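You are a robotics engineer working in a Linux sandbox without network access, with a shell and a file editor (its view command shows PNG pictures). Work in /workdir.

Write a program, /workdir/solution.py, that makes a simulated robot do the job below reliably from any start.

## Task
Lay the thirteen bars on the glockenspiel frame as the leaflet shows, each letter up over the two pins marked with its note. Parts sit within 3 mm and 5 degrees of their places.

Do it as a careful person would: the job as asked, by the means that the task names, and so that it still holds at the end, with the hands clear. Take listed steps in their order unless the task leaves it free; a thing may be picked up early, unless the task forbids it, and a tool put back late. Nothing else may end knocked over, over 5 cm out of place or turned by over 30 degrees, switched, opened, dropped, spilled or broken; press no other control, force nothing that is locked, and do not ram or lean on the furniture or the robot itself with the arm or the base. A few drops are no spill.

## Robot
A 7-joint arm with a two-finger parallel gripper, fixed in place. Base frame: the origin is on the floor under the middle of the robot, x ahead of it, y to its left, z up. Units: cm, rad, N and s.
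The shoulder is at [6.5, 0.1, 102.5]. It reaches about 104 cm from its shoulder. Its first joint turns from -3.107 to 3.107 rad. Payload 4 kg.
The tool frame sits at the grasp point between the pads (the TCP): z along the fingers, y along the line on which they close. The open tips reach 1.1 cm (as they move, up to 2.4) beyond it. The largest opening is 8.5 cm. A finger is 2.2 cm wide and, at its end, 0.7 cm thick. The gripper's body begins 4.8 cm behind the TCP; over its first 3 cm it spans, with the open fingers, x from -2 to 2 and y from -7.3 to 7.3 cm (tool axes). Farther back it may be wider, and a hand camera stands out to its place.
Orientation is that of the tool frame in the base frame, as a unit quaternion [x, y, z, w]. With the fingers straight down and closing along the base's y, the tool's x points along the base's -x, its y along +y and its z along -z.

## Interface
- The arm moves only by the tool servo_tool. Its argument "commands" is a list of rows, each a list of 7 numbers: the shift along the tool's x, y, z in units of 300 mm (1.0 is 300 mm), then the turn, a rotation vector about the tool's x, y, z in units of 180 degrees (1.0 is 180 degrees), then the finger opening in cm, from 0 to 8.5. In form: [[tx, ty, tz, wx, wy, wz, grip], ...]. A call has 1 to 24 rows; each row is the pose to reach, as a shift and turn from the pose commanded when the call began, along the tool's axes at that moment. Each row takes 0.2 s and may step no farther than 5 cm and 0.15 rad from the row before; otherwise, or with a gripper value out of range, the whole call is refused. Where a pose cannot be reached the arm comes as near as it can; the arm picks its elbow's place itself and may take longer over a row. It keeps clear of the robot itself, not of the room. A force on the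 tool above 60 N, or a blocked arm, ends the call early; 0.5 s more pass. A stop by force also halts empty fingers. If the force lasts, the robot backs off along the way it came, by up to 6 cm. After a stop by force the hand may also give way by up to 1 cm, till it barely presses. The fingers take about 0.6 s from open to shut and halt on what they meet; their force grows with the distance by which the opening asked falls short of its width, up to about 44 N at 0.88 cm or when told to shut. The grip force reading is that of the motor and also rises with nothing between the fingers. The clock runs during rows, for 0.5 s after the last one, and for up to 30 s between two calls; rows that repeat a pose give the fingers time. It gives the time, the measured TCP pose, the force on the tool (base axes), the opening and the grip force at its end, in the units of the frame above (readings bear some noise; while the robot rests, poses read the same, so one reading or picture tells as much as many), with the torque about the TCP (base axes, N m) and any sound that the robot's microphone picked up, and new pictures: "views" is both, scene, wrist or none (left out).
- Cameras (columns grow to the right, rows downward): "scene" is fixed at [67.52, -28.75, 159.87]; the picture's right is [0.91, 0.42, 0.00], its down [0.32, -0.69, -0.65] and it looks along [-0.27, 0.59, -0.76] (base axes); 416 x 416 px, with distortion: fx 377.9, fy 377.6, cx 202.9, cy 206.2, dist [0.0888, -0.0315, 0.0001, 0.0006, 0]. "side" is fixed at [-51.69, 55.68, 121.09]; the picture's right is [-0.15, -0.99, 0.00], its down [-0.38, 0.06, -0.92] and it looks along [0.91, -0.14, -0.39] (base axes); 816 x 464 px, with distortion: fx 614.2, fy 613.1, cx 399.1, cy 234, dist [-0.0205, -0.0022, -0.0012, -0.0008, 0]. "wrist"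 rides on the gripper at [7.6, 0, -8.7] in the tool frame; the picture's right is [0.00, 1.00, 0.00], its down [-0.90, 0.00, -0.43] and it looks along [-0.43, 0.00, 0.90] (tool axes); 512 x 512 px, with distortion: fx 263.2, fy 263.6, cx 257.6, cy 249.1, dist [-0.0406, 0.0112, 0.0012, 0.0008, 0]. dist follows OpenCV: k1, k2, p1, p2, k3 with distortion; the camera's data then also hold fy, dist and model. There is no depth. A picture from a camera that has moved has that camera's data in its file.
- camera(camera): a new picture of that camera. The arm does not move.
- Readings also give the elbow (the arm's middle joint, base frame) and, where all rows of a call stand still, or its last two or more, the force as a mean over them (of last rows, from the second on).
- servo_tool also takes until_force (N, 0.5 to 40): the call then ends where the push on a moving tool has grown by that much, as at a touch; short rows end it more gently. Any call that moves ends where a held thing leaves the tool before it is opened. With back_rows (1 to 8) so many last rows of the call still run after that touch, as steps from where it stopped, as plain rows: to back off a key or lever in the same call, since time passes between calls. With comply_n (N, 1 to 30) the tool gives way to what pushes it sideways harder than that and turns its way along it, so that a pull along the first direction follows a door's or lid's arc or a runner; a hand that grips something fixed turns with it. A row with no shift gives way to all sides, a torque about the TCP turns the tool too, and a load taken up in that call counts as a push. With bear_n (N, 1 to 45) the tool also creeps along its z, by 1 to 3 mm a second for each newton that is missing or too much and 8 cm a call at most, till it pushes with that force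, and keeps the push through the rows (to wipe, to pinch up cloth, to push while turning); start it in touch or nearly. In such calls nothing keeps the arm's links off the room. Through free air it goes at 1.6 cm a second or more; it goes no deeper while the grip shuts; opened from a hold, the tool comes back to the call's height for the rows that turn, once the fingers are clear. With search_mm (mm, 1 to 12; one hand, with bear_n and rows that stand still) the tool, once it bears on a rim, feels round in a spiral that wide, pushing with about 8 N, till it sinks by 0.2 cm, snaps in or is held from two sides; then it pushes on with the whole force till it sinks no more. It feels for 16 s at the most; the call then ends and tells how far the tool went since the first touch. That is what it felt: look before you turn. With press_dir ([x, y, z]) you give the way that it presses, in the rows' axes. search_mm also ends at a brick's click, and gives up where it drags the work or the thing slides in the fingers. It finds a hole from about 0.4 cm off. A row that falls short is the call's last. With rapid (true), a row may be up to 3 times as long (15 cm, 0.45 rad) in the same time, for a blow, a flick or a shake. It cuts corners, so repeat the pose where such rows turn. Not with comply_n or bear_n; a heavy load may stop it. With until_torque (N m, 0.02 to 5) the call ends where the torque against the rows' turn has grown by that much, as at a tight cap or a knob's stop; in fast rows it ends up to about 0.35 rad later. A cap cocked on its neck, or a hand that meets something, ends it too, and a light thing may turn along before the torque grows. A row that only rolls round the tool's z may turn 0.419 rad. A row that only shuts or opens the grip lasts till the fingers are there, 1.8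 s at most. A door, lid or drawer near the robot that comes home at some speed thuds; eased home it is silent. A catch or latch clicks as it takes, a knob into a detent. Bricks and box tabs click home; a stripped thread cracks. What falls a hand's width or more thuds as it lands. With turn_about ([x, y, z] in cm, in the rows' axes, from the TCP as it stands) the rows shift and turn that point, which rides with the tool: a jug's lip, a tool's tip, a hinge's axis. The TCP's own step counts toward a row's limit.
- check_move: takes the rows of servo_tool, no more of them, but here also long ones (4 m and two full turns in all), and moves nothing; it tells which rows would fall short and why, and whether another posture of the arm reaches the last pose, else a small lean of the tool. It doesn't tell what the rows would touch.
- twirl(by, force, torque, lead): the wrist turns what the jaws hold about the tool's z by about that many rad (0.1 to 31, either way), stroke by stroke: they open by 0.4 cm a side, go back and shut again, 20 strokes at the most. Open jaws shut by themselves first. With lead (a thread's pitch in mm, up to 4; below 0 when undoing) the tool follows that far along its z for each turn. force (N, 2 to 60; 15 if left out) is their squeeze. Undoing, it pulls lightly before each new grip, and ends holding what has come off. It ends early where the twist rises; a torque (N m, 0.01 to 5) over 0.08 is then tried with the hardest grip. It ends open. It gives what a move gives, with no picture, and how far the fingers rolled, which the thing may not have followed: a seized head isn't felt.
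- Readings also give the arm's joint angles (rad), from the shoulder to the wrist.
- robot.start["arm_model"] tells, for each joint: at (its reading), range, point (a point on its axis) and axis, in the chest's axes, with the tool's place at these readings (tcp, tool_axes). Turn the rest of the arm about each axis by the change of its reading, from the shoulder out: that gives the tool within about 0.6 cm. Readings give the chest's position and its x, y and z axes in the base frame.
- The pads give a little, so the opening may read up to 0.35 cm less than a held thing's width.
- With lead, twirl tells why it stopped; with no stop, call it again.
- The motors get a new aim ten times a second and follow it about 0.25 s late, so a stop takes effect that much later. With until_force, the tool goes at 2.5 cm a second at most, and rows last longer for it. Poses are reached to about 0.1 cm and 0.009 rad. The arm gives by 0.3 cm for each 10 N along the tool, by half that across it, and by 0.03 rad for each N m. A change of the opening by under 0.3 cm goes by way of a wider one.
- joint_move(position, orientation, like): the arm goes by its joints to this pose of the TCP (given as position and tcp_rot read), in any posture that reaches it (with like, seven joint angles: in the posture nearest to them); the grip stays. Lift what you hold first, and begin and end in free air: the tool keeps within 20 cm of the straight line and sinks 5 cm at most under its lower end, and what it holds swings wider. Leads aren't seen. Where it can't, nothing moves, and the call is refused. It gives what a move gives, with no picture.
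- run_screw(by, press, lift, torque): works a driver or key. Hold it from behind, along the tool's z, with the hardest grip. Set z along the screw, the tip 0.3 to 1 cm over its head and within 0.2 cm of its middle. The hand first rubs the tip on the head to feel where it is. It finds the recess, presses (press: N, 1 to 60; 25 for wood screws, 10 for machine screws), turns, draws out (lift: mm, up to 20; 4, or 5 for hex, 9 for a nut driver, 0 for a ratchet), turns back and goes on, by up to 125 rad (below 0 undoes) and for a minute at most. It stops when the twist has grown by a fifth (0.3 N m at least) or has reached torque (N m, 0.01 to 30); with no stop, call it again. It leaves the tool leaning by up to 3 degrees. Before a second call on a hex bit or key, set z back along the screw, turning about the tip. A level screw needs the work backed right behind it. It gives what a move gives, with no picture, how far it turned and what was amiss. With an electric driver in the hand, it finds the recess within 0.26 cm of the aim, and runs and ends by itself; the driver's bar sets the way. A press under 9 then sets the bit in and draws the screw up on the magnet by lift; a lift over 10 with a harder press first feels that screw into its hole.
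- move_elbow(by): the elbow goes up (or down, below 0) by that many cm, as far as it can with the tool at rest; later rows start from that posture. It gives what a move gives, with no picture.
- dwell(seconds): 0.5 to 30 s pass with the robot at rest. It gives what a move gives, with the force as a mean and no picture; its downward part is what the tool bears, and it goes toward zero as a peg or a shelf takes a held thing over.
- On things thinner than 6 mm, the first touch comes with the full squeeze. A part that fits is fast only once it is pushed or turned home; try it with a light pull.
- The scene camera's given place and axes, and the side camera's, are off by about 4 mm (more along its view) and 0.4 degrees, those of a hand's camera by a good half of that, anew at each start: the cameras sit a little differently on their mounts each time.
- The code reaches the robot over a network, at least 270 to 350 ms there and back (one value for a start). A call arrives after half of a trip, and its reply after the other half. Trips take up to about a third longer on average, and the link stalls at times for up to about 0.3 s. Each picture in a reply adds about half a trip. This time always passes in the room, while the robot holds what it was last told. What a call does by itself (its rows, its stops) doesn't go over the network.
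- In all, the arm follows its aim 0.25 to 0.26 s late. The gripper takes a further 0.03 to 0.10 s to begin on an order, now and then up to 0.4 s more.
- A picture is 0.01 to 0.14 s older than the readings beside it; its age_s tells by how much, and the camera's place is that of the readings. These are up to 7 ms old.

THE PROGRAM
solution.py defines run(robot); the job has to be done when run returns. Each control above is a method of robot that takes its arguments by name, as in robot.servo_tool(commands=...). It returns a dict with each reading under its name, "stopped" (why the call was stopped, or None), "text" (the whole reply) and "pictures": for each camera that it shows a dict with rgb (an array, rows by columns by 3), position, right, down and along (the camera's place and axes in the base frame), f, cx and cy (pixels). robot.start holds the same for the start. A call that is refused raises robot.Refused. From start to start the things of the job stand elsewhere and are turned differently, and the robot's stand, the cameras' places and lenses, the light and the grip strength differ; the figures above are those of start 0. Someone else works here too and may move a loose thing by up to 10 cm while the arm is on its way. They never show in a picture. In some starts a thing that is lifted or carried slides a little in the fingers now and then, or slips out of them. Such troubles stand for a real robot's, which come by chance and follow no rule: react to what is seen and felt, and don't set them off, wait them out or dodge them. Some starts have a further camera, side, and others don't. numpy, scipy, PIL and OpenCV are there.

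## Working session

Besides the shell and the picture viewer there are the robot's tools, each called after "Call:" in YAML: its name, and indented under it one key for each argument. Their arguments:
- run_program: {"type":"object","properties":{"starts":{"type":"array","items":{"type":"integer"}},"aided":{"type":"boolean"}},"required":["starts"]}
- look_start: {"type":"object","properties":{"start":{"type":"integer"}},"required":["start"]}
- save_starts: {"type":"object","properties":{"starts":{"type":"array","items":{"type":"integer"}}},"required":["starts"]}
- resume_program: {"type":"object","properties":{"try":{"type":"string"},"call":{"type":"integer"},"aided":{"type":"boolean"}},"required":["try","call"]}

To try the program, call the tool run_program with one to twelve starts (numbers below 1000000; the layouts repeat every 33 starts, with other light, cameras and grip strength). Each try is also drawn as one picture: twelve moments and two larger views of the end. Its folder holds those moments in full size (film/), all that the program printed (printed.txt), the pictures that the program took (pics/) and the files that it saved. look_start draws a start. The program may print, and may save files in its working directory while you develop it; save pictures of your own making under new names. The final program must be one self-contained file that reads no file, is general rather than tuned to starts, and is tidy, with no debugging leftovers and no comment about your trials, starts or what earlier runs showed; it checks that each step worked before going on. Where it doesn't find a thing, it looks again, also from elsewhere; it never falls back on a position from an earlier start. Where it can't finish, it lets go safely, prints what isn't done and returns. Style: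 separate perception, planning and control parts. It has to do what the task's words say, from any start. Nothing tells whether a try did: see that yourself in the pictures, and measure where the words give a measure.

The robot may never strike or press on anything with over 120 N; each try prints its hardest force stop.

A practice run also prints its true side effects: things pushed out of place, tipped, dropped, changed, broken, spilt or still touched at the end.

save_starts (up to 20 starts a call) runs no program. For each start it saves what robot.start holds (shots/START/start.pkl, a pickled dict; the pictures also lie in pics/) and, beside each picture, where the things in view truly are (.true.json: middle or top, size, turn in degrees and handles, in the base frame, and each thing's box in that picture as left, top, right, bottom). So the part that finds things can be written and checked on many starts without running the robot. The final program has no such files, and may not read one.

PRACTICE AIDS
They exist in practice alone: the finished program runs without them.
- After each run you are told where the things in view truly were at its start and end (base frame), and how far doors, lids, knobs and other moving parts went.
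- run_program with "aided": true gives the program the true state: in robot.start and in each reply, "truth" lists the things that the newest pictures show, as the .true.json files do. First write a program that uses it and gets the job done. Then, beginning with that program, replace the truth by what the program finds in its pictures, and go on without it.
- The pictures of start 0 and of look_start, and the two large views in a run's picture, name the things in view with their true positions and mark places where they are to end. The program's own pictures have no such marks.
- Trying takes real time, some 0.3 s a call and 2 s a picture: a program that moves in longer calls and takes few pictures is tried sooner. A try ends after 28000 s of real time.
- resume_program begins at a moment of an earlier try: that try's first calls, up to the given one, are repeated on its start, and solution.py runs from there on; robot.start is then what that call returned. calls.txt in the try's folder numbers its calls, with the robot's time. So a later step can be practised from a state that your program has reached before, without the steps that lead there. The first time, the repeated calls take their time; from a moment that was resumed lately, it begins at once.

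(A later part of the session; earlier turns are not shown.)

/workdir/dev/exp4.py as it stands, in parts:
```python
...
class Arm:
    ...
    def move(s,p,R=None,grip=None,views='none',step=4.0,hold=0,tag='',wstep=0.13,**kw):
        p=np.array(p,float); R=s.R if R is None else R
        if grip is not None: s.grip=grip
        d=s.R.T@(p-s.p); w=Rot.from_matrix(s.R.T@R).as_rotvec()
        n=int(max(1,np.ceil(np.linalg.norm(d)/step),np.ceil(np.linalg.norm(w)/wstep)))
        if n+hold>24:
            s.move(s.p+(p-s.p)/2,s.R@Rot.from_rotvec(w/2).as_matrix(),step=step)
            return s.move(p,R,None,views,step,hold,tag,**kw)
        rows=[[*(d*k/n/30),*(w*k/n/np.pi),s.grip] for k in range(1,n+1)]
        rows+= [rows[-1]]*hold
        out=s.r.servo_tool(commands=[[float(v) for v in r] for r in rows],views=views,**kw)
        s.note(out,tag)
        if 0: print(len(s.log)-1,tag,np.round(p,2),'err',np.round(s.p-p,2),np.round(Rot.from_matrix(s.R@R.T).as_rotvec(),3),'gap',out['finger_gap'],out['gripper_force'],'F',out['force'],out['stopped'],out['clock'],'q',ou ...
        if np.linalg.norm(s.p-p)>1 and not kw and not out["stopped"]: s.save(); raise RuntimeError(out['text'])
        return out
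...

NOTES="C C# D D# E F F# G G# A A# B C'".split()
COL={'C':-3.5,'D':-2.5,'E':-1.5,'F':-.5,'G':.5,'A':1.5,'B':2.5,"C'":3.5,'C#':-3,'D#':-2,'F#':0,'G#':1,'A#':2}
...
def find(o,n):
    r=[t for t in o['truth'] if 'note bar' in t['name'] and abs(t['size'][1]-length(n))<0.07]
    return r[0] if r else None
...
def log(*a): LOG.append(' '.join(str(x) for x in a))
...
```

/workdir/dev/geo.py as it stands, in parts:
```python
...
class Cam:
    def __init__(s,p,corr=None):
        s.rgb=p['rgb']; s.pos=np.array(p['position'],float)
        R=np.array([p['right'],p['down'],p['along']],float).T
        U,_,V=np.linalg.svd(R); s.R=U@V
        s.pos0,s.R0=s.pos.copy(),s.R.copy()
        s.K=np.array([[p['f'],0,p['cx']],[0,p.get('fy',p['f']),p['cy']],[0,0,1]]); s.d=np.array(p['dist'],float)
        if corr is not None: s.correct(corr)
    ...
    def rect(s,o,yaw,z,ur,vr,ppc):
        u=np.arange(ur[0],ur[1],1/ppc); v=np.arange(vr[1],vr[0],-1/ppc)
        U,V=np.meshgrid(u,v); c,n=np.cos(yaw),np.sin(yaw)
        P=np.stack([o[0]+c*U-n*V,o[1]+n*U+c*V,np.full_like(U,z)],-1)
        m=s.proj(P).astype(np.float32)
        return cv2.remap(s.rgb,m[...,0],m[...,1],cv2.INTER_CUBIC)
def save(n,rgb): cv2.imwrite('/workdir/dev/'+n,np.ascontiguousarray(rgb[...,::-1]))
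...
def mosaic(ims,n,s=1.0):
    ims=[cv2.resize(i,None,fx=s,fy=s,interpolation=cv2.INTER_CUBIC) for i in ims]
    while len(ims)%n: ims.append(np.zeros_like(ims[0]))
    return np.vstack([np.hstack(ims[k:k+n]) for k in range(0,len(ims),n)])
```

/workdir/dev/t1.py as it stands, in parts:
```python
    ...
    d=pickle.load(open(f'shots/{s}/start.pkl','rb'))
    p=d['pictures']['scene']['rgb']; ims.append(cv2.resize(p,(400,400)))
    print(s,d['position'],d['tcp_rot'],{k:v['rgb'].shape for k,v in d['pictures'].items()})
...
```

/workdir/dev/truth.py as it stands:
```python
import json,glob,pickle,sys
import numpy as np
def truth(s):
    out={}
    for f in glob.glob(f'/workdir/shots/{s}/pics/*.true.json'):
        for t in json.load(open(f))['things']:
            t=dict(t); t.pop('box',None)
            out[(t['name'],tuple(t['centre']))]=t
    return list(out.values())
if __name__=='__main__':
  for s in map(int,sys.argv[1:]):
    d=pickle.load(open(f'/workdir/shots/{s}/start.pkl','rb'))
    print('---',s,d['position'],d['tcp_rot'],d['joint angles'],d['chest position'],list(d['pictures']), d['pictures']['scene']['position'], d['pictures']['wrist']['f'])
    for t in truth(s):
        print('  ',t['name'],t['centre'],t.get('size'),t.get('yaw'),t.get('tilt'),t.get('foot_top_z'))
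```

View /workdir/dev/a.png

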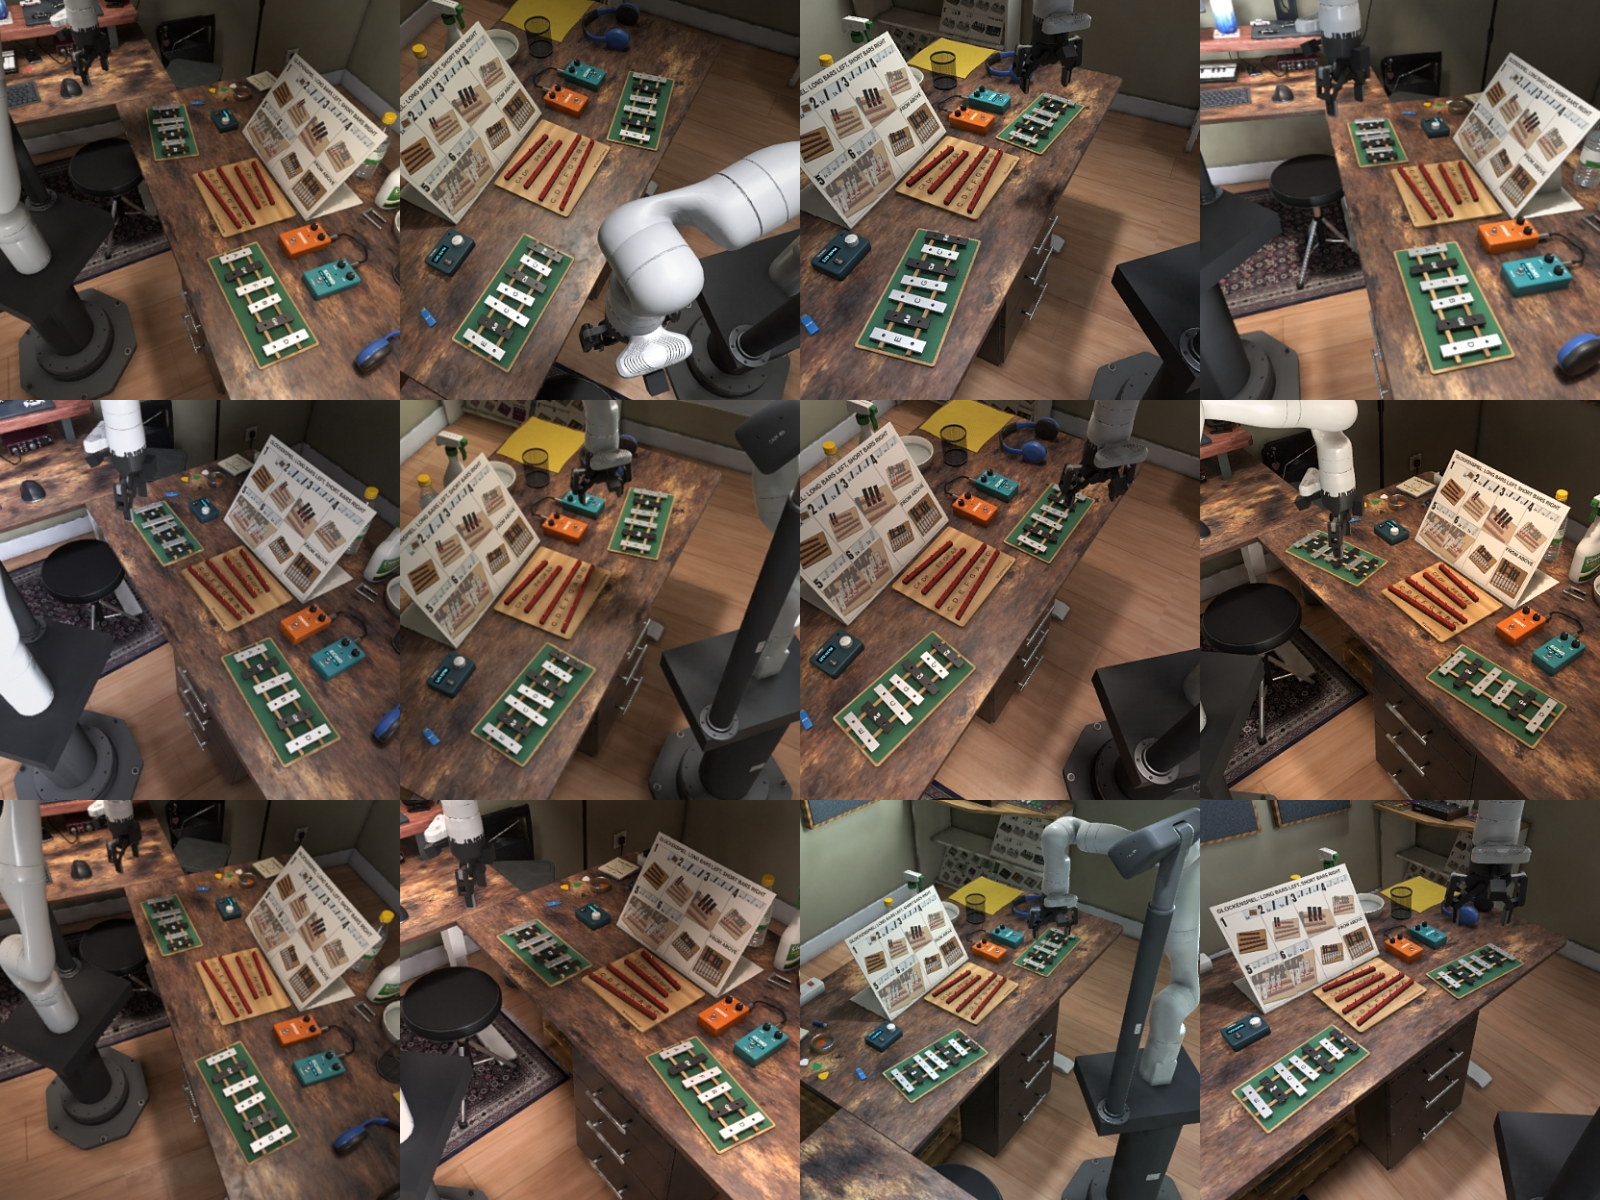

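View /workdir/dev/b.png

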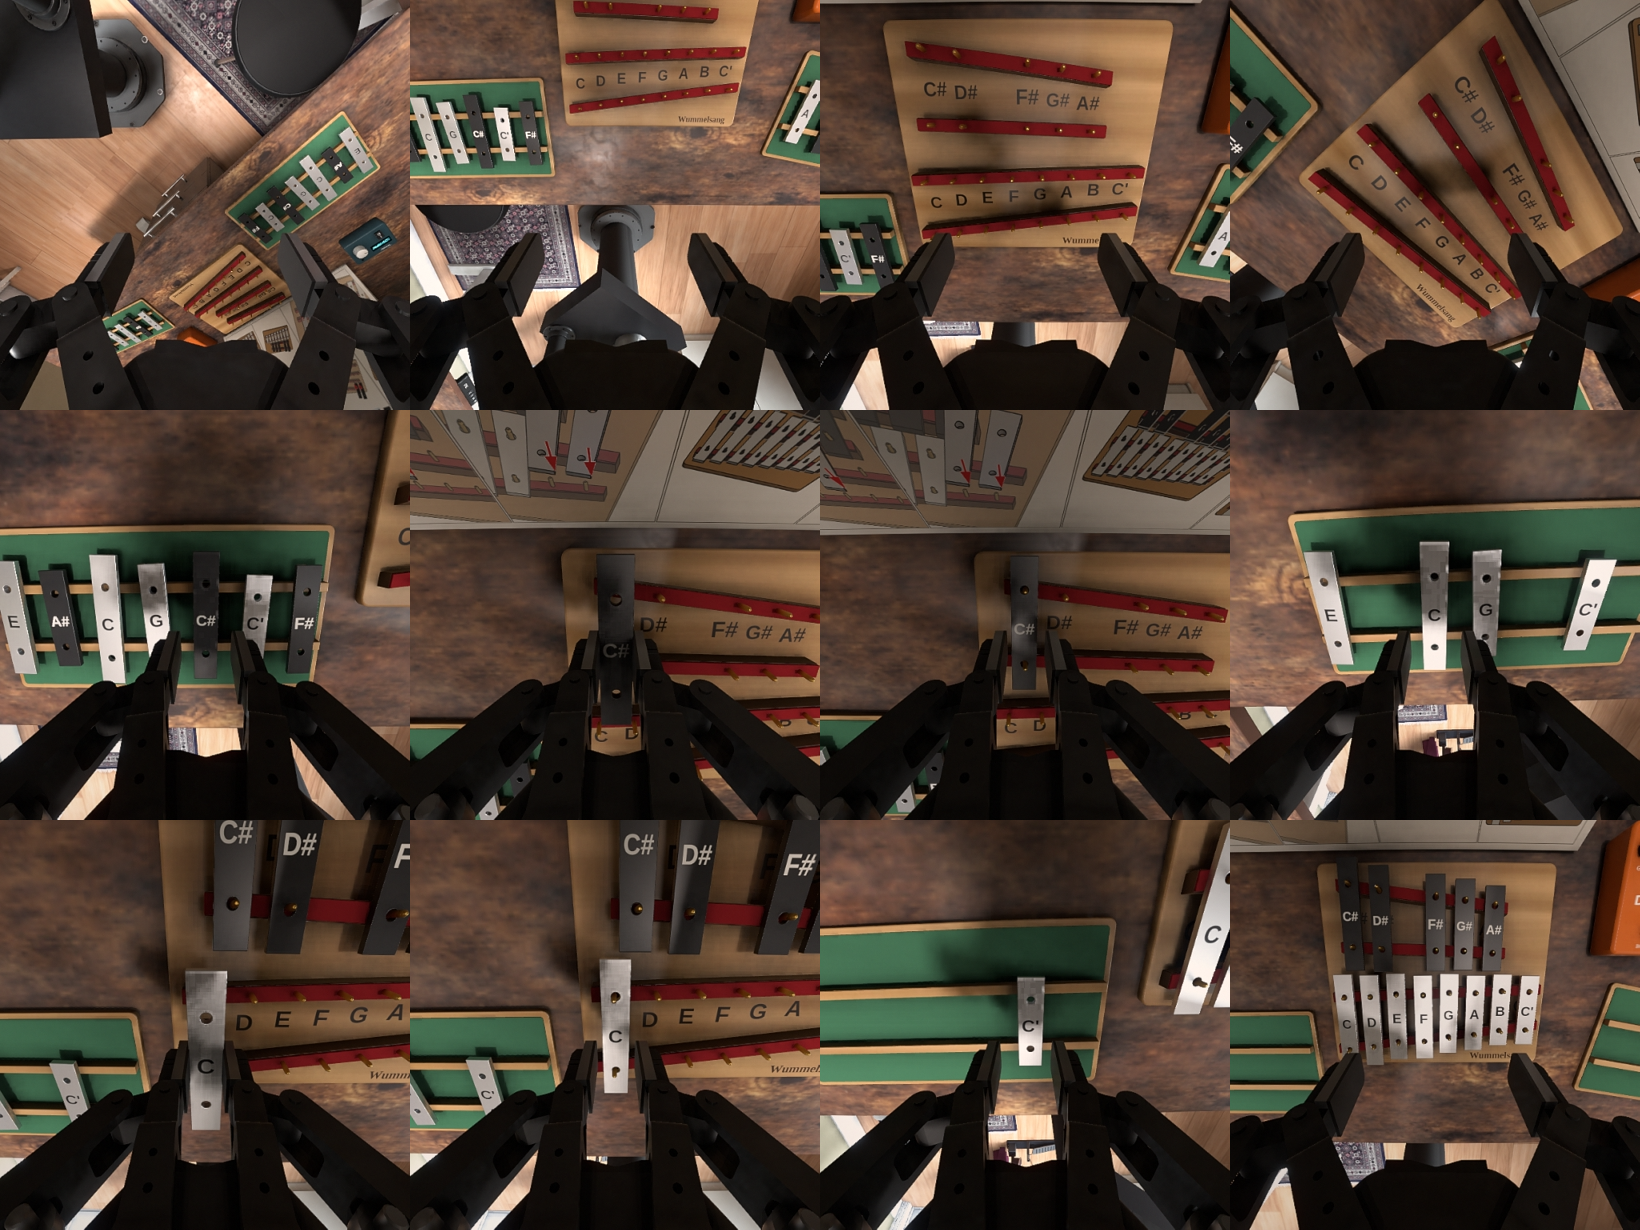

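```bash
cd /workdir; df -h . | tail -1; cat > dev/t2.py <<'E'
import sys,glob; sys.path.insert(0,'/workdir/dev')
from geo import *
acc={}
pat={}
NOTES="C C# D D# E F F# G G# A A# B C'".split()
for f in sorted(glob.glob('runs/00[678]*/log.pkl')):
    L=pickle.load(open(f,'rb'))
    for o in L:
        if 'wrist' not in o.get('pictures',{}): continue
        g=o['finger_gap']; k=8.5 if g>8 else 3.2 if abs(g-3.2)<.15 else 2.4 if abs(g-2.4)<.15 else 2.0 if abs(g-2)<.1 else None
        if k and '008' in f or k==8.5: acc.setdefault(k,[]).append(o['pictures']['wrist']['rgb'])
        if o['tag'].startswith('look') and '008' in f:
            n=o['tag'].split()[1]; Ln=11.2*2**(-NOTES.index(n)/24)
            t=[t for t in o['truth'] if 'note bar' in t['name'] and abs(t['size'][1]-Ln)<.07][0]
            c=Cam(o['pictures']['wrist'])
            pat.setdefault(f,{})[n]=c.rect(t['centre'],np.radians(t['yaw']),t['centre'][2]+.25,(-1.5,1.5),(-1.5,1.5),40)
    print(f,{k:round(v,1) if np.isscalar(v) and not isinstance(v,str) else '' for k,v in L[0]['pictures']['wrist'].items() if k in('f','cx','cy')})
ims=[]
for k in (8.5,3.2,2.4,2.0):
    m=np.percentile(np.array(acc[k][:90]).max(-1),85,axis=0); im=np.dstack([np.clip(m*2.5,0,255).astype(np.uint8)]*3)
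    for y in range(0,512,50): im[y,::4]=(255,0,0); im[::4,y]=(255,0,0)
    ims.append(im)
save('a.png',mosaic(ims,2,1.4))
save('b.png',np.vstack([np.hstack([p[n] for n in NOTES]) for p in pat.values()]))
E
python dev/t2.py
```

```text
/dev/vda        252G  2.4G   79G   3% /
runs/006_start0/log.pkl {'f': 263.2, 'cx': 257.6, 'cy': 249.1}
runs/006_start1/log.pkl {'f': 263.2, 'cx': 257.6, 'cy': 249.1}
runs/006_start2/log.pkl {'f': 263.2, 'cx': 257.6, 'cy': 249.1}
runs/006_start3/log.pkl {'f': 263.2, 'cx': 257.6, 'cy': 249.1}
runs/007_start10/log.pkl {'f': 263.2, 'cx': 257.6, 'cy': 249.1}
runs/007_start3/log.pkl {'f': 263.2, 'cx': 257.6, 'cy': 249.1}
runs/007_start4/log.pkl {'f': 263.2, 'cx': 257.6, 'cy': 249.1}
runs/007_start6/log.pkl {'f': 263.2, 'cx': 257.6, 'cy': 249.1}
runs/007_start7/log.pkl {'f': 263.2, 'cx': 257.6, 'cy': 249.1}
runs/007_start8/log.pkl {'f': 263.2, 'cx': 257.6, 'cy': 249.1}
runs/008_start0/log.pkl {'f': 263.2, 'cx': 257.6, 'cy': 249.1}
runs/008_start10/log.pkl {'f': 263.2, 'cx': 257.6, 'cy': 249.1}
runs/008_start11/log.pkl {'f': 263.2, 'cx': 257.6, 'cy': 249.1}
runs/008_start6/log.pkl {'f': 263.2, 'cx': 257.6, 'cy': 249.1}
runs/008_start9/log.pkl {'f': 263.2, 'cx': 257.6, 'cy': 249.1}
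```

View /workdir/dev/a.png

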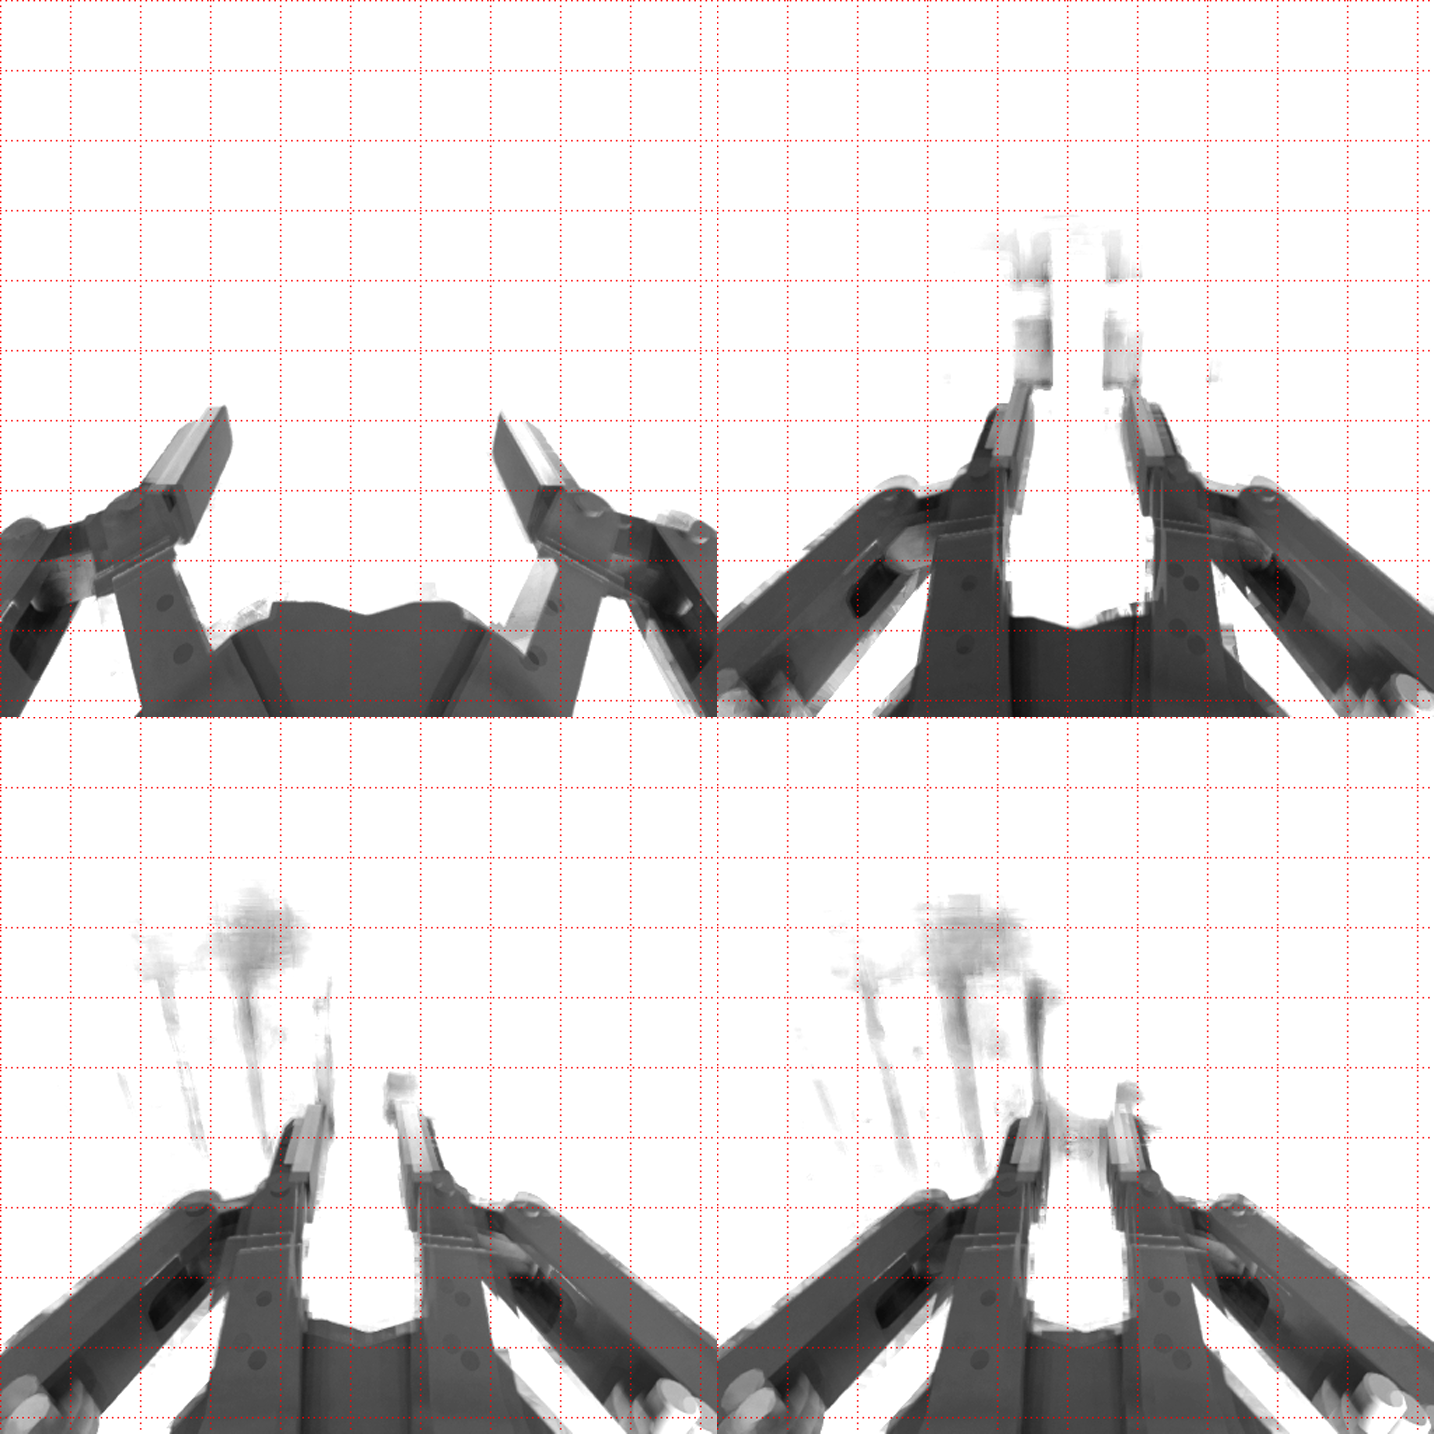

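View /workdir/dev/b.png

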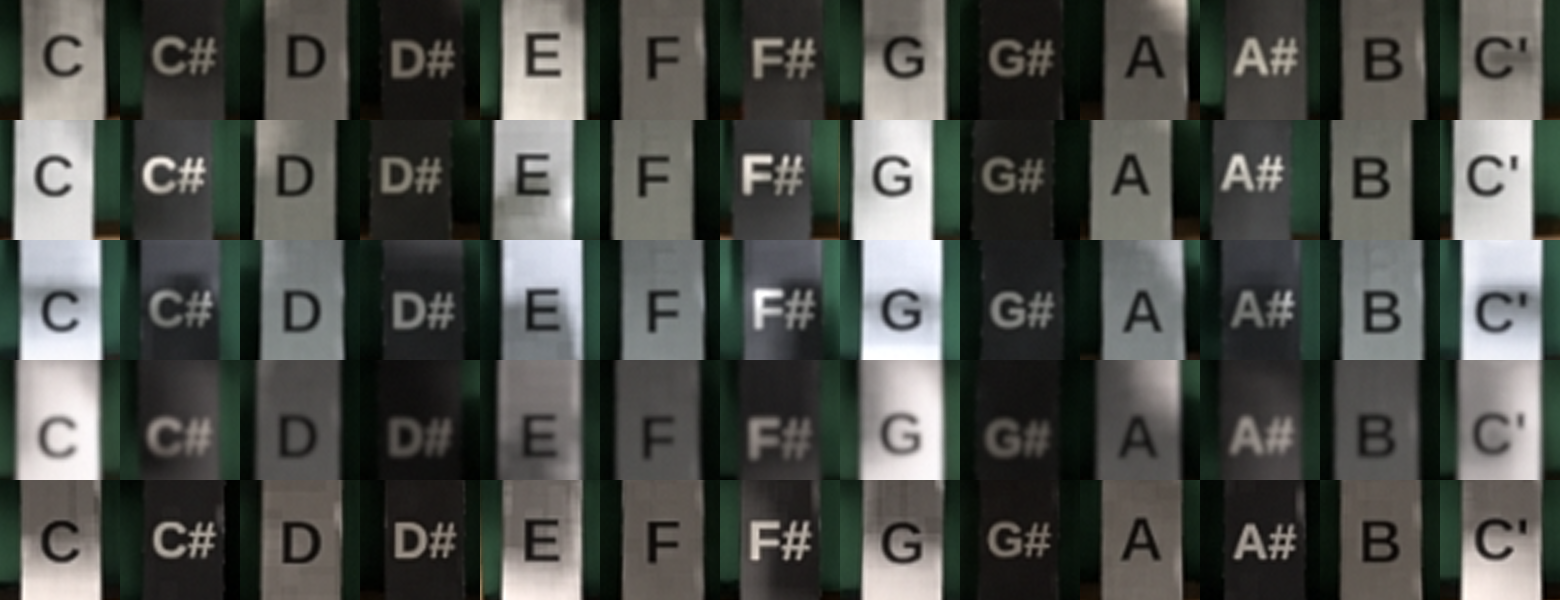

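```bash
mkdir -p /workdir/src; cd /workdir; cat > src/p0_head.py <<'E'
"""Lays the thirteen bars of a glockenspiel on their pins.

The file has four parts: what is known about the instrument and the hand,
perception, planning and control.  Lengths are in cm and angles in rad.
"""
from dataclasses import dataclass, replace
from functools import cached_property, lru_cache

import cv2
import numpy as np
from scipy.optimize import least_squares, linear_sum_assignment
from scipy.spatial.transform import Rotation

# =============================================================================
# The instrument and the hand
# =============================================================================

SCALE = ["C", "C#", "D", "D#", "E", "F", "F#", "G", "G#", "A", "A#", "B", "C'"]
LEAFLET_ORDER = [n for n in SCALE if "#" in n] + [n for n in SCALE if "#" not in n]
LENGTH = {note: 11.2 * 2 ** (-step / 24) for step, note in enumerate(SCALE)}
BAR_WIDTH, BAR_THICKNESS = 2.0, 0.5
HOLE_RADIUS, HOLE_SHARE = 0.3, 0.276      # holes lie this share of the length off the middle

# Frame axes: x to the player's right, y away from the player, origin at the
# height of the felt on which the bars lie.
COLUMN = dict(zip(SCALE, [-3.5, -3, -2.5, -2, -1.5, -0.5, 0, 0.5, 1, 1.5, 2, 2.5, 3.5]))
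COLUMN_PITCH = 2.9
RAILS = [(-0.024, -7.554, 0.124, 11.847), (-0.024, -2.368, 0.036, 11.759),    # x, y, turn,
         (-1.474, 2.284, -0.038, 8.859), (-1.468, 7.591, -0.129, 8.926)]      # half length
RAIL_HALF_WIDTH = 0.565
BOARD_HALF_SIZE = np.array([12.8, 11.4])
FELT_HEIGHT, PIN_HEIGHT = 2.6, 1.3        # felt over the desk, pins over the felt
REST_HEIGHT, MAT_HEIGHT = 1.7, 0.7        # a bar rest's rails and its mat, over the desk
USUAL_DESK_HEIGHT = 76.0                  # a first guess; the height is then measured

LETTER_STROKES = {                        # polylines in a box 8 wide and 8 high
    "A": [[(0, 0), (4, 8), (8, 0)], [(1.3, 2.4), (6.7, 2.4)]],
    "B": [[(0, 0), (0, 8), (5, 8), (7, 7.2), (7, 5.2), (5, 4.2), (0, 4.2)],
          [(5, 4.2), (7.8, 3.2), (7.8, 1), (5, 0), (0, 0)]],
    "C": [[(7.7, 6.3), (6, 7.8), (3, 8), (0.8, 6.7), (0, 4), (0.8, 1.3), (3, 0), (6, 0.2), (8, 1.9)]],
    "D": [[(0, 0), (0, 8), (4, 8), (7, 6.7), (8, 4), (7, 1.3), (4, 0), (0, 0)]],
    "E": [[(7.7, 8), (0, 8), (0, 0), (8, 0)], [(0, 4.1), (7.2, 4.1)]],
    "F": [[(8, 8), (0, 8), (0, 0)], [(0, 3.8), (7.7, 3.8)]],
    "G": [[(7.7, 6.4), (6, 7.8), (3, 8), (0.8, 6.7), (0, 4), (0.8, 1.3), (3, 0), (6, 0.1),
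           (8, 1.2), (8, 3.7), (4.6, 3.7)]],
    "#": [[(1.5, 0), (3.5, 8)], [(4.7, 0), (6.7, 8)], [(0, 2.4), (7.6, 2.4)], [(0.5, 5.6), (8, 5.6)]],
    "'": [[(4, 8), (4, 5.8)]],
}

TIP_LENGTH = 2.4                          # from the TCP to the ends of nearly shut fingers
FINGER_HALF_WIDTH, FINGER_THICKNESS = 1.1, 0.7
WRIST_TO_TIP, WRIST_REACH = 33.35, 71.7   # the wrist's middle gets this far from the shoulder
UP = np.array([0.0, 0.0, 1.0])


def turn(axis, angle):
    """Rotation matrix for a turn about "x", "y" or "z"."""
    return Rotation.from_euler(axis, angle).as_matrix()


def wrap(angle):
    return (angle + np.pi) % (2 * np.pi) - np.pi


@dataclass(frozen=True)
class Pose:
    """A place and a set of axes (the columns of `axes`)."""
    at: np.ndarray
    axes: np.ndarray

    def __matmul__(self, other):
        return Pose(self.outer(other.at), self.axes @ other.axes)

    def outer(self, points):
        return np.asarray(points) @ self.axes.T + self.at

    def inner(self, points):
        return (np.asarray(points) - self.at) @ self.axes

    def inverse(self):
        return Pose(-self.at @ self.axes, self.axes.T)

    def shifted(self, by):
        return Pose(self.at + by, self.axes)

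    def nudged(self, change):
        """Moved by a shift and a rotation vector, both in its own axes."""
        return self @ Pose(np.asarray(change[:3]), Rotation.from_rotvec(change[3:]).as_matrix())

    @property
    def heading(self):
        return np.arctan2(self.axes[1, 0], self.axes[0, 0])


@dataclass(frozen=True)
class Bar:
    """A bar's x points to the top of its letter, its z out of the lettered face."""
    note: str
    pose: Pose
    outline_score: float = 0.0
    letter_score: float = 0.0


def slot(frame, note):
    """The pose of a bar that lies on its pins."""
    half = LENGTH[note] / 2
    y = 0.12 + half if "#" in note else -0.26 - half
    return frame @ Pose(np.array([COLUMN[note] * COLUMN_PITCH, y, BAR_THICKNESS / 2]), turn("z", np.pi / 2))

E
cat > src/p1_view.py <<'E'

# =============================================================================
# Perception: pictures
# =============================================================================

class View:
    """A picture, with the camera that took it."""

    def __init__(self, picture, finger_gap=None, mount_error=np.zeros(6)):
        self.rgb = np.asarray(picture["rgb"], np.float32)
        left, _, right = np.linalg.svd(np.array([picture[k] for k in ("right", "down", "along")]).T)
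        self.stated = Pose(np.array(picture["position"], float), left @ right)
        self.camera = self.stated.nudged(mount_error)
        self.focal = np.array([picture["f"], picture.get("fy", picture["f"])])
        self.middle = np.array([picture["cx"], picture["cy"]])
        self.distortion = picture.get("dist", np.zeros(5))
        self.finger_gap = finger_gap
        self._tones = {}

    def project(self, points, camera=None):
        """Pixels of points; those behind or far beside the camera land outside the picture."""
        local = (camera or self.camera).inner(points)
        depth = np.maximum(local[..., 2], 1e-3)
        x, y = local[..., 0] / depth, local[..., 1] / depth
        k1, k2, p1, p2, k3 = self.distortion
        r2 = np.minimum(x * x + y * y, 2.2)
        gain = 1 + r2 * (k1 + r2 * (k2 + r2 * k3))
        bent = np.stack([x * gain + 2 * p1 * x * y + p2 * (r2 + 2 * x * x),
                         y * gain + 2 * p2 * x * y + p1 * (r2 + 2 * y * y)], -1)
        return np.where(r2[..., None] < 2.2, bent * self.focal + self.middle, -1e3)

    @staticmethod
    def sample(image, pixels):
        """Values of an image at a two-dimensional array of pixels."""
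        return cv2.remap(image, pixels.astype(np.float32), None, cv2.INTER_LINEAR)

    def edge_normals(self, points, tangents):
        """Pixels of points on edges, and unit vectors across these edges in the picture."""
        pixels = self.project(points)
        along = self.project(points + 0.01 * tangents) - pixels
        across = np.stack([along[..., 1], -along[..., 0]], -1)
        return pixels, across / (np.linalg.norm(across, axis=-1, keepdims=True) + 1e-9)

    def flatten(self, image, plane, half_size, per_cm):
        """The image as it lies on a plane (columns along x, rows along y), and where it is seen."""
        x, y = (np.arange(-round(h * per_cm), round(h * per_cm) + 1) / per_cm for h in half_size)
        x, y = np.meshgrid(x, y)
        pixels = self.project(plane.outer(np.stack([x, y, 0 * x], -1)))
        return self.sample(image, pixels), self.sample(self.clear, pixels)

    @cached_property
    def clear(self):
        """1 where the picture shows the room, 0 at its border and on the hand."""
        mask = np.zeros(self.rgb.shape[:2], np.float32)
        mask[3:-3, 3:-3] = 1
        if self.finger_gap is not None:
            tip, base = 0.042 * self.finger_gap - 0.01, 0.047 * self.finger_gap
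            half = np.array([(0, 0.67), (base, 0.67), (base, 0.44), (tip, 0.24), (tip, 0.07), (tip + 0.15, 0.09),
                             (tip + 0.26, 0.32), (tip + 0.46, 0.32), (tip + 1.3, 0.9), (1.3, 1.3), (0, 1.3)])
            for side in (-1, 1):
                cv2.fillPoly(mask, [np.int32(half * [side, 1] * self.focal + self.middle)], 0)
        return mask

    def tone(self, blur):
        """Smoothed logarithmic colour, in which an edge is as strong in shadow as in light."""
        if blur not in self._tones:
            self._tones[blur] = cv2.GaussianBlur(np.log(self.rgb + 20), (0, 0), blur)
        return self._tones[blur]

    @cached_property
    def redness(self):
        red, green, _ = cv2.split(self.rgb + 4)
        return (red - green) / (red + green)

    @cached_property
    def felt(self):
        """How much each pixel looks like the frame's red felt, from 0 to 1."""
        _, green, blue = cv2.split(self.rgb + 8)
        return np.clip((self.redness - 0.28) / 0.15, 0, 1) * np.clip((blue / green - 0.55) / 0.2, 0, 1)

    @cached_property
    def greyness(self):
        """How colourless each pixel is, from 0 to 1.  Bars are, and what they lie on is not."""
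        rgb = cv2.GaussianBlur(self.rgb, (0, 0), 1.0)
        saturation = np.ptp(rgb, axis=2) / (rgb.max(axis=2) + 6)
        return np.clip((0.42 - saturation) / 0.27, 0, 1)

E
cat > src/p2_frame.py <<'E'

# =============================================================================
# Perception: the frame
# =============================================================================

def level_pose(x, y, z, heading):
    return Pose(np.array([x, y, z], float), turn("z", heading))


def rail_poses():
    return [(level_pose(x, y, 0, angle), half) for x, y, angle, half in RAILS]


@lru_cache
def rail_outline():
    """Points round the tops of the rails, and tangents there, in the frame's axes."""
    points, tangents = [], []
    for rail, half in rail_poses():
        for side in (-1, 1):
            edge = [(t * half, side * RAIL_HALF_WIDTH, 0) for t in np.linspace(-0.96, 0.96, 36)]
            end = [(side * half, t * RAIL_HALF_WIDTH, 0) for t in np.linspace(-0.55, 0.55, 6)]
            points += list(rail.outer(edge + end))
            tangents += [side * rail.axes[:, 0]] * len(edge) + [-side * rail.axes[:, 1]] * len(end)
    return np.array(points), np.array(tangents)


def search_frame(views, middle, radius):
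    """The frame's rough pose near a point at felt height, and how well its rails match there."""
    per_cm, size = 3, 17
    plane = Pose(middle, np.eye(3))
    felt, seen = np.sum([np.multiply(view.flatten(view.felt, plane, (radius + size,) * 2, per_cm),
                                     view.flatten(view.clear, plane, (radius + size,) * 2, per_cm)[1])
                         for view in views], axis=0)
    felt = felt / np.maximum(seen, 1)
    x, y = np.meshgrid(*[np.arange(-size * per_cm, size * per_cm + 1) / per_cm] * 2)
    grid = np.stack([x, y, 0 * x], -1)
    best = (0.0, None)
    for heading in np.radians(np.arange(0, 360, 3)):
        local = grid @ turn("z", heading)
        on_board = (np.abs(local[..., :2]) < BOARD_HALF_SIZE + 1).all(-1)
        on_rails = np.any([(np.abs(rail.inner(local)[..., :2]) < (half, RAIL_HALF_WIDTH + 0.1)).all(-1)
                           for rail, half in rail_poses()], axis=0)
        between = on_board & ~on_rails
        template = np.float32(on_rails / on_rails.sum() - between / between.sum())
        _, score, _, (col, row) = cv2.minMaxLoc(cv2.matchTemplate(felt, template, cv2.TM_CCORR))
        if score > best[0]:
            at = middle + [col / per_cm - radius, row / per_cm - radius, 0]
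            best = (score, Pose(at, turn("z", heading)))
    return best[1], best[0]


def measure_rail_edges(view, frame, reach):
    """Where the felt ends, looked for within `reach` pixels of where `frame` puts it."""
    points, tangents = rail_outline()
    pixels, outward = view.edge_normals(frame.outer(points), tangents @ frame.axes.T)
    outward = -outward
    steps, span = np.arange(-reach - 2, reach + 2.01, 0.25), 14
    lines = pixels[:, None] + steps[:, None] * outward[:, None]
    redness = view.sample(view.redness, lines)
    drops = (redness[:, :-span] - redness[:, span:]) * (redness[:, :-span] > 0.42)
    start = drops.argmax(1)
    found = (drops.max(1) > 0.22) & (view.sample(view.clear, lines).min(1) > 0.99)
    index = np.flatnonzero(found)
    rgb = view.sample(view.rgb, lines)[index[:, None], start[index, None] + np.arange(span + 1)] + 3
    excess = rgb[..., 0] - rgb[..., 1] * rgb[:, -1:, 0] / rgb[:, -1:, 1]
    covered = np.clip(excess / np.maximum(excess[:, :1], 1), 0, 1).sum(1) - 0.5
    offset = steps[start[index]] + 0.25 * covered
    return index, pixels[index] + offset[:, None] * outward[index], outward[index]


def fit_frame(views, frame, reaches=(8, 4, 2), calibrate=False):
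    """Fits the frame to the edges of its rails.

    With `calibrate`, the frame's height and the hand camera's mounting error are fitted too, and
    the views are corrected.  Returns the frame, that error and the number of edge points that agree.
    """
    points = rail_outline()[0]
    spread = np.array([1, 1, 0.1, 2, 0.3, 0.3, 0.3, 0.01, 0.01, 0.01])[:10 if calibrate else 3]

    def unpack(x):
        lift = x[3] if calibrate else 0
        cameras = [view.stated.nudged(x[4:]) if calibrate else view.camera for view in views]
        return frame.nudged([x[0], x[1], lift, 0, 0, x[2]]), cameras

    def misses(x, edges):
        pose, cameras = unpack(x)
        return np.concatenate([((view.project(pose.outer(points[index]), camera) - pixels) * across).sum(1)
                               for view, camera, (index, pixels, across) in zip(views, cameras, edges)])

    x = np.zeros(len(spread))
    for reach in reaches:
        edges = [measure_rail_edges(view, unpack(x)[0], reach) for view in views]
        x = least_squares(lambda x: np.r_[misses(x, edges), 0.3 * x / spread], x, x_scale=spread,
                          loss="cauchy", f_scale=max(0.4, reach / 4)).x
        for view, camera in zip(views, unpack(x)[1]):
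            view.camera = camera
    return unpack(x)[0], x[4:], int((np.abs(misses(x, edges)) < 1).sum())

E
cat > dev/lib.py <<'E'
import sys,glob,pickle,time,json
sys.path.insert(0,'/workdir/dev')
from geo import save,mosaic
for f in sorted(glob.glob('/workdir/src/p*.py')): exec(compile(open(f).read(),f,'exec'))
np.set_printoptions(precision=3,suppress=True,linewidth=170)
def true_frame(things):
    t=[t for t in things if 'frame' in t['name']]
    return level_pose(*t[0]['centre'][:2],78.6,np.radians(t[0]['yaw'])) if t else None
def true_bars(things):
    out={}
    for t in things:
        if 'note bar' in t['name']:
            n=min(SCALE,key=lambda n:abs(LENGTH[n]-max(t['size']))+9*(('#' in n)!=('sharp' in t['name']))); out[n]=t
    return out
def tpose(t): return level_pose(*t['centre'],np.radians(t['yaw']+90))
def wv(o,m=np.zeros(6)): return View(o['pictures']['wrist'],o['finger_gap'],m)
E
cat > dev/t3.py <<'E'
exec(open('/workdir/dev/lib.py').read())
from truth import truth
for s in range(23):
    d=pickle.load(open(f'shots/{s}/start.pkl','rb')); T=true_frame(truth(s)); r=[]
    for k in ('scene','side','wrist'):
        if k not in d['pictures']: continue
        t0=time.time(); f,sc=search_frame([View(d['pictures'][k],8.5 if k=='wrist' else None)],np.array([30,30,78.6]),60)
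        r.append('%s %.2f %s'%(k,sc,None if f is None else np.round([*(f.at-T.at)[:2],np.degrees(wrap(f.heading-T.heading))],1)))
    print(s,r,round(time.time()-t0,1))
E
python dev/t3.py
```

```text
Traceback (most recent call last):
  File "/workdir/dev/t3.py", line 8, in <module>
    r.append('%s %.2f %s'%(k,sc,None if f is None else np.round([*(f.at-T.at)[:2],np.degrees(wrap(f.heading-T.heading))],1)))
                                                                        ^^^^
AttributeError: 'NoneType' object has no attribute 'at'
```

```bash
cd /workdir; cat > dev/t4.py <<'E'
exec(open('/workdir/dev/lib.py').read())
cal={}
for f in sorted(glob.glob('runs/00[678]*/log.pkl')):
    L=pickle.load(open(f,'rb')); I=[o for o in L if o['tag']=='f']; T=true_frame(I[0]['truth'])
    V=[wv(o) for o in I]; t0=time.time()
    f0,sc=search_frame(V[:1],T.at+[2,1,0.3],10)
    fr,m,n=fit_frame(V,f0,(12,8,4,2,2),True)
    cal[f]=(fr.at,fr.axes,m)
    print(f[5:-8],round(sc,2),fr.at-T.at,round(np.degrees(wrap(fr.heading-T.heading)),2),m,n,round(time.time()-t0,1))
    r=[]
    for o in L:
        if o['tag'].startswith('hover') :
            f2,_,n=fit_frame([wv(o,m)],fr); r.append([*fr.inner(f2.at)[:2],np.degrees(f2.heading-fr.heading),n])
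    r=np.array(r); print('     ',r.mean(0),r.std(0),np.abs(r).max(0),r[:,3].min())
pickle.dump(cal,open('dev/cal.pkl','wb'))
E
python dev/t4.py
```

```text
006_start0 0.71 [0.473 1.355 0.098] 0.92 [-0.194  0.054  0.319 -0.001  0.003 -0.014] 491 1.6
      [-0.147  0.18   0.03  44.75 ] [ 0.083  0.091  0.225 13.953] [ 0.277  0.305  0.259 64.   ] 30.0
006_start1 0.66 [-3.712  5.059  0.885] 1.99 [-1.139 -1.938  0.699 -0.013  0.009 -0.032] 244 2.3
      [-1.074 -0.562  3.061  9.857] [2.131 0.317 2.162 4.422] [ 4.583  0.883  5.269 18.   ] 5.0
006_start2 0.73 [0.797 0.965 0.034] 0.45 [-0.061  0.091  0.327 -0.002 -0.001 -0.012] 504 1.5
      [ 0.053  0.026  0.097 36.   ] [ 0.151  0.073  0.157 13.144] [ 0.286  0.153  0.273 60.   ] 10.0
006_start3 0.64 [-1.767  1.614  2.639] 0.26 [-0.118 -1.999  0.736 -0.118  0.006  0.001] 119 2.4
      [-0.135 -0.302  0.196  6.7  ] [3.513 0.414 2.252 4.001] [ 7.19   1.164  4.648 11.   ] 0.0
007_start10 0.66 [1.246 0.002 3.229] -24.91 [ 1.179  0.119 -0.904  0.02   0.03   0.426] 120 2.3
      [-1.383 -0.153 -0.724 14.2  ] [3.785 0.314 2.894 7.639] [ 6.3    0.648  5.248 33.   ] 5.0
007_start3 0.63 [-1.811  1.568  2.649] -0.17 [-0.102 -2.154  0.796 -0.123  0.003  0.008] 115 1.8
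      [ 0.272 -0.042  1.102  6.231] [2.705 0.327 2.439 4.245] [ 6.802  0.651  6.938 13.   ] 0.0
007_start4 0.73 [0.411 1.098 0.019] 0.26 [ 0.006  0.238  0.417 -0.003 -0.001 -0.01 ] 484 1.3
      [-0.2    0.012 -0.019 37.077] [ 0.145  0.082  0.251 13.686] [ 0.487  0.191  0.363 65.   ] 10.0
007_start6 0.69 [ 0.615  0.945 -0.096] 0.16 [ 0.041 -0.297  0.224 -0.003  0.001 -0.001] 474 1.4
      [ 0.093  0.002  0.026 39.583] [ 0.093  0.043  0.215 13.889] [ 0.239  0.069  0.358 64.   ] 13.0
007_start7 0.65 [0.353 1.31  0.01 ] 0.73 [ 0.037 -0.006 -0.11  -0.004  0.002 -0.011] 484 1.3
      [ 0.008  0.021  0.071 37.154] [ 0.181  0.105  0.221 13.079] [ 0.311  0.185  0.343 60.   ] 13.0
007_start8 0.7 [0.911 0.917 0.019] -0.14 [ 0.13   0.284  0.329 -0.001  0.001 -0.003] 487 1.5
      [-0.062  0.001  0.084 38.692] [ 0.136  0.017  0.204 13.447] [ 0.274  0.038  0.365 66.   ] 11.0
008_start0 0.7 [0.535 1.289 0.058] 0.55 [-0.086  0.058  0.342 -0.001 -0.002 -0.009] 480 1.3
      [-0.281  0.042  0.316 37.462] [ 0.168  0.092  0.194 13.523] [ 0.604  0.217  0.61  63.   ] 9.0
008_start10 0.66 [1.126 0.708 4.801] -13.11 [-1.541  2.118 -2.437  0.15   0.113  0.246] 151 2.0
      [-1.695 -0.044 -2.051 11.923] [3.289 0.304 2.379 5.663] [11.796  0.551  5.494 21.   ] 3.0
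008_start11 0.67 [ 5.318 -5.031  0.042] 2.28 [-0.321 -0.093  0.237 -0.005  0.011 -0.041] 148 2.0
      [ 0.098 -0.067  0.09  10.385] [3.402 0.28  0.41  8.81 ] [ 9.898  0.736  1.084 37.   ] 0.0
008_start6 0.7 [ 0.663  0.957 -0.111] 0.05 [ 0.05  -0.345  0.223 -0.003  0.001  0.001] 481 1.4
      [ 0.003  0.016  0.242 36.308] [ 0.133  0.037  0.192 13.59 ] [ 0.257  0.087  0.535 57.   ] 8.0
008_start9 0.7 [ 0.496  1.162 -0.016] 0.83 [-0.063 -0.087  0.069 -0.005  0.002 -0.018] 484 1.0
      [-0.209  0.027  0.213 35.538] [ 0.308  0.124  0.153 10.98 ] [ 0.791  0.252  0.433 53.   ] 13.0
```

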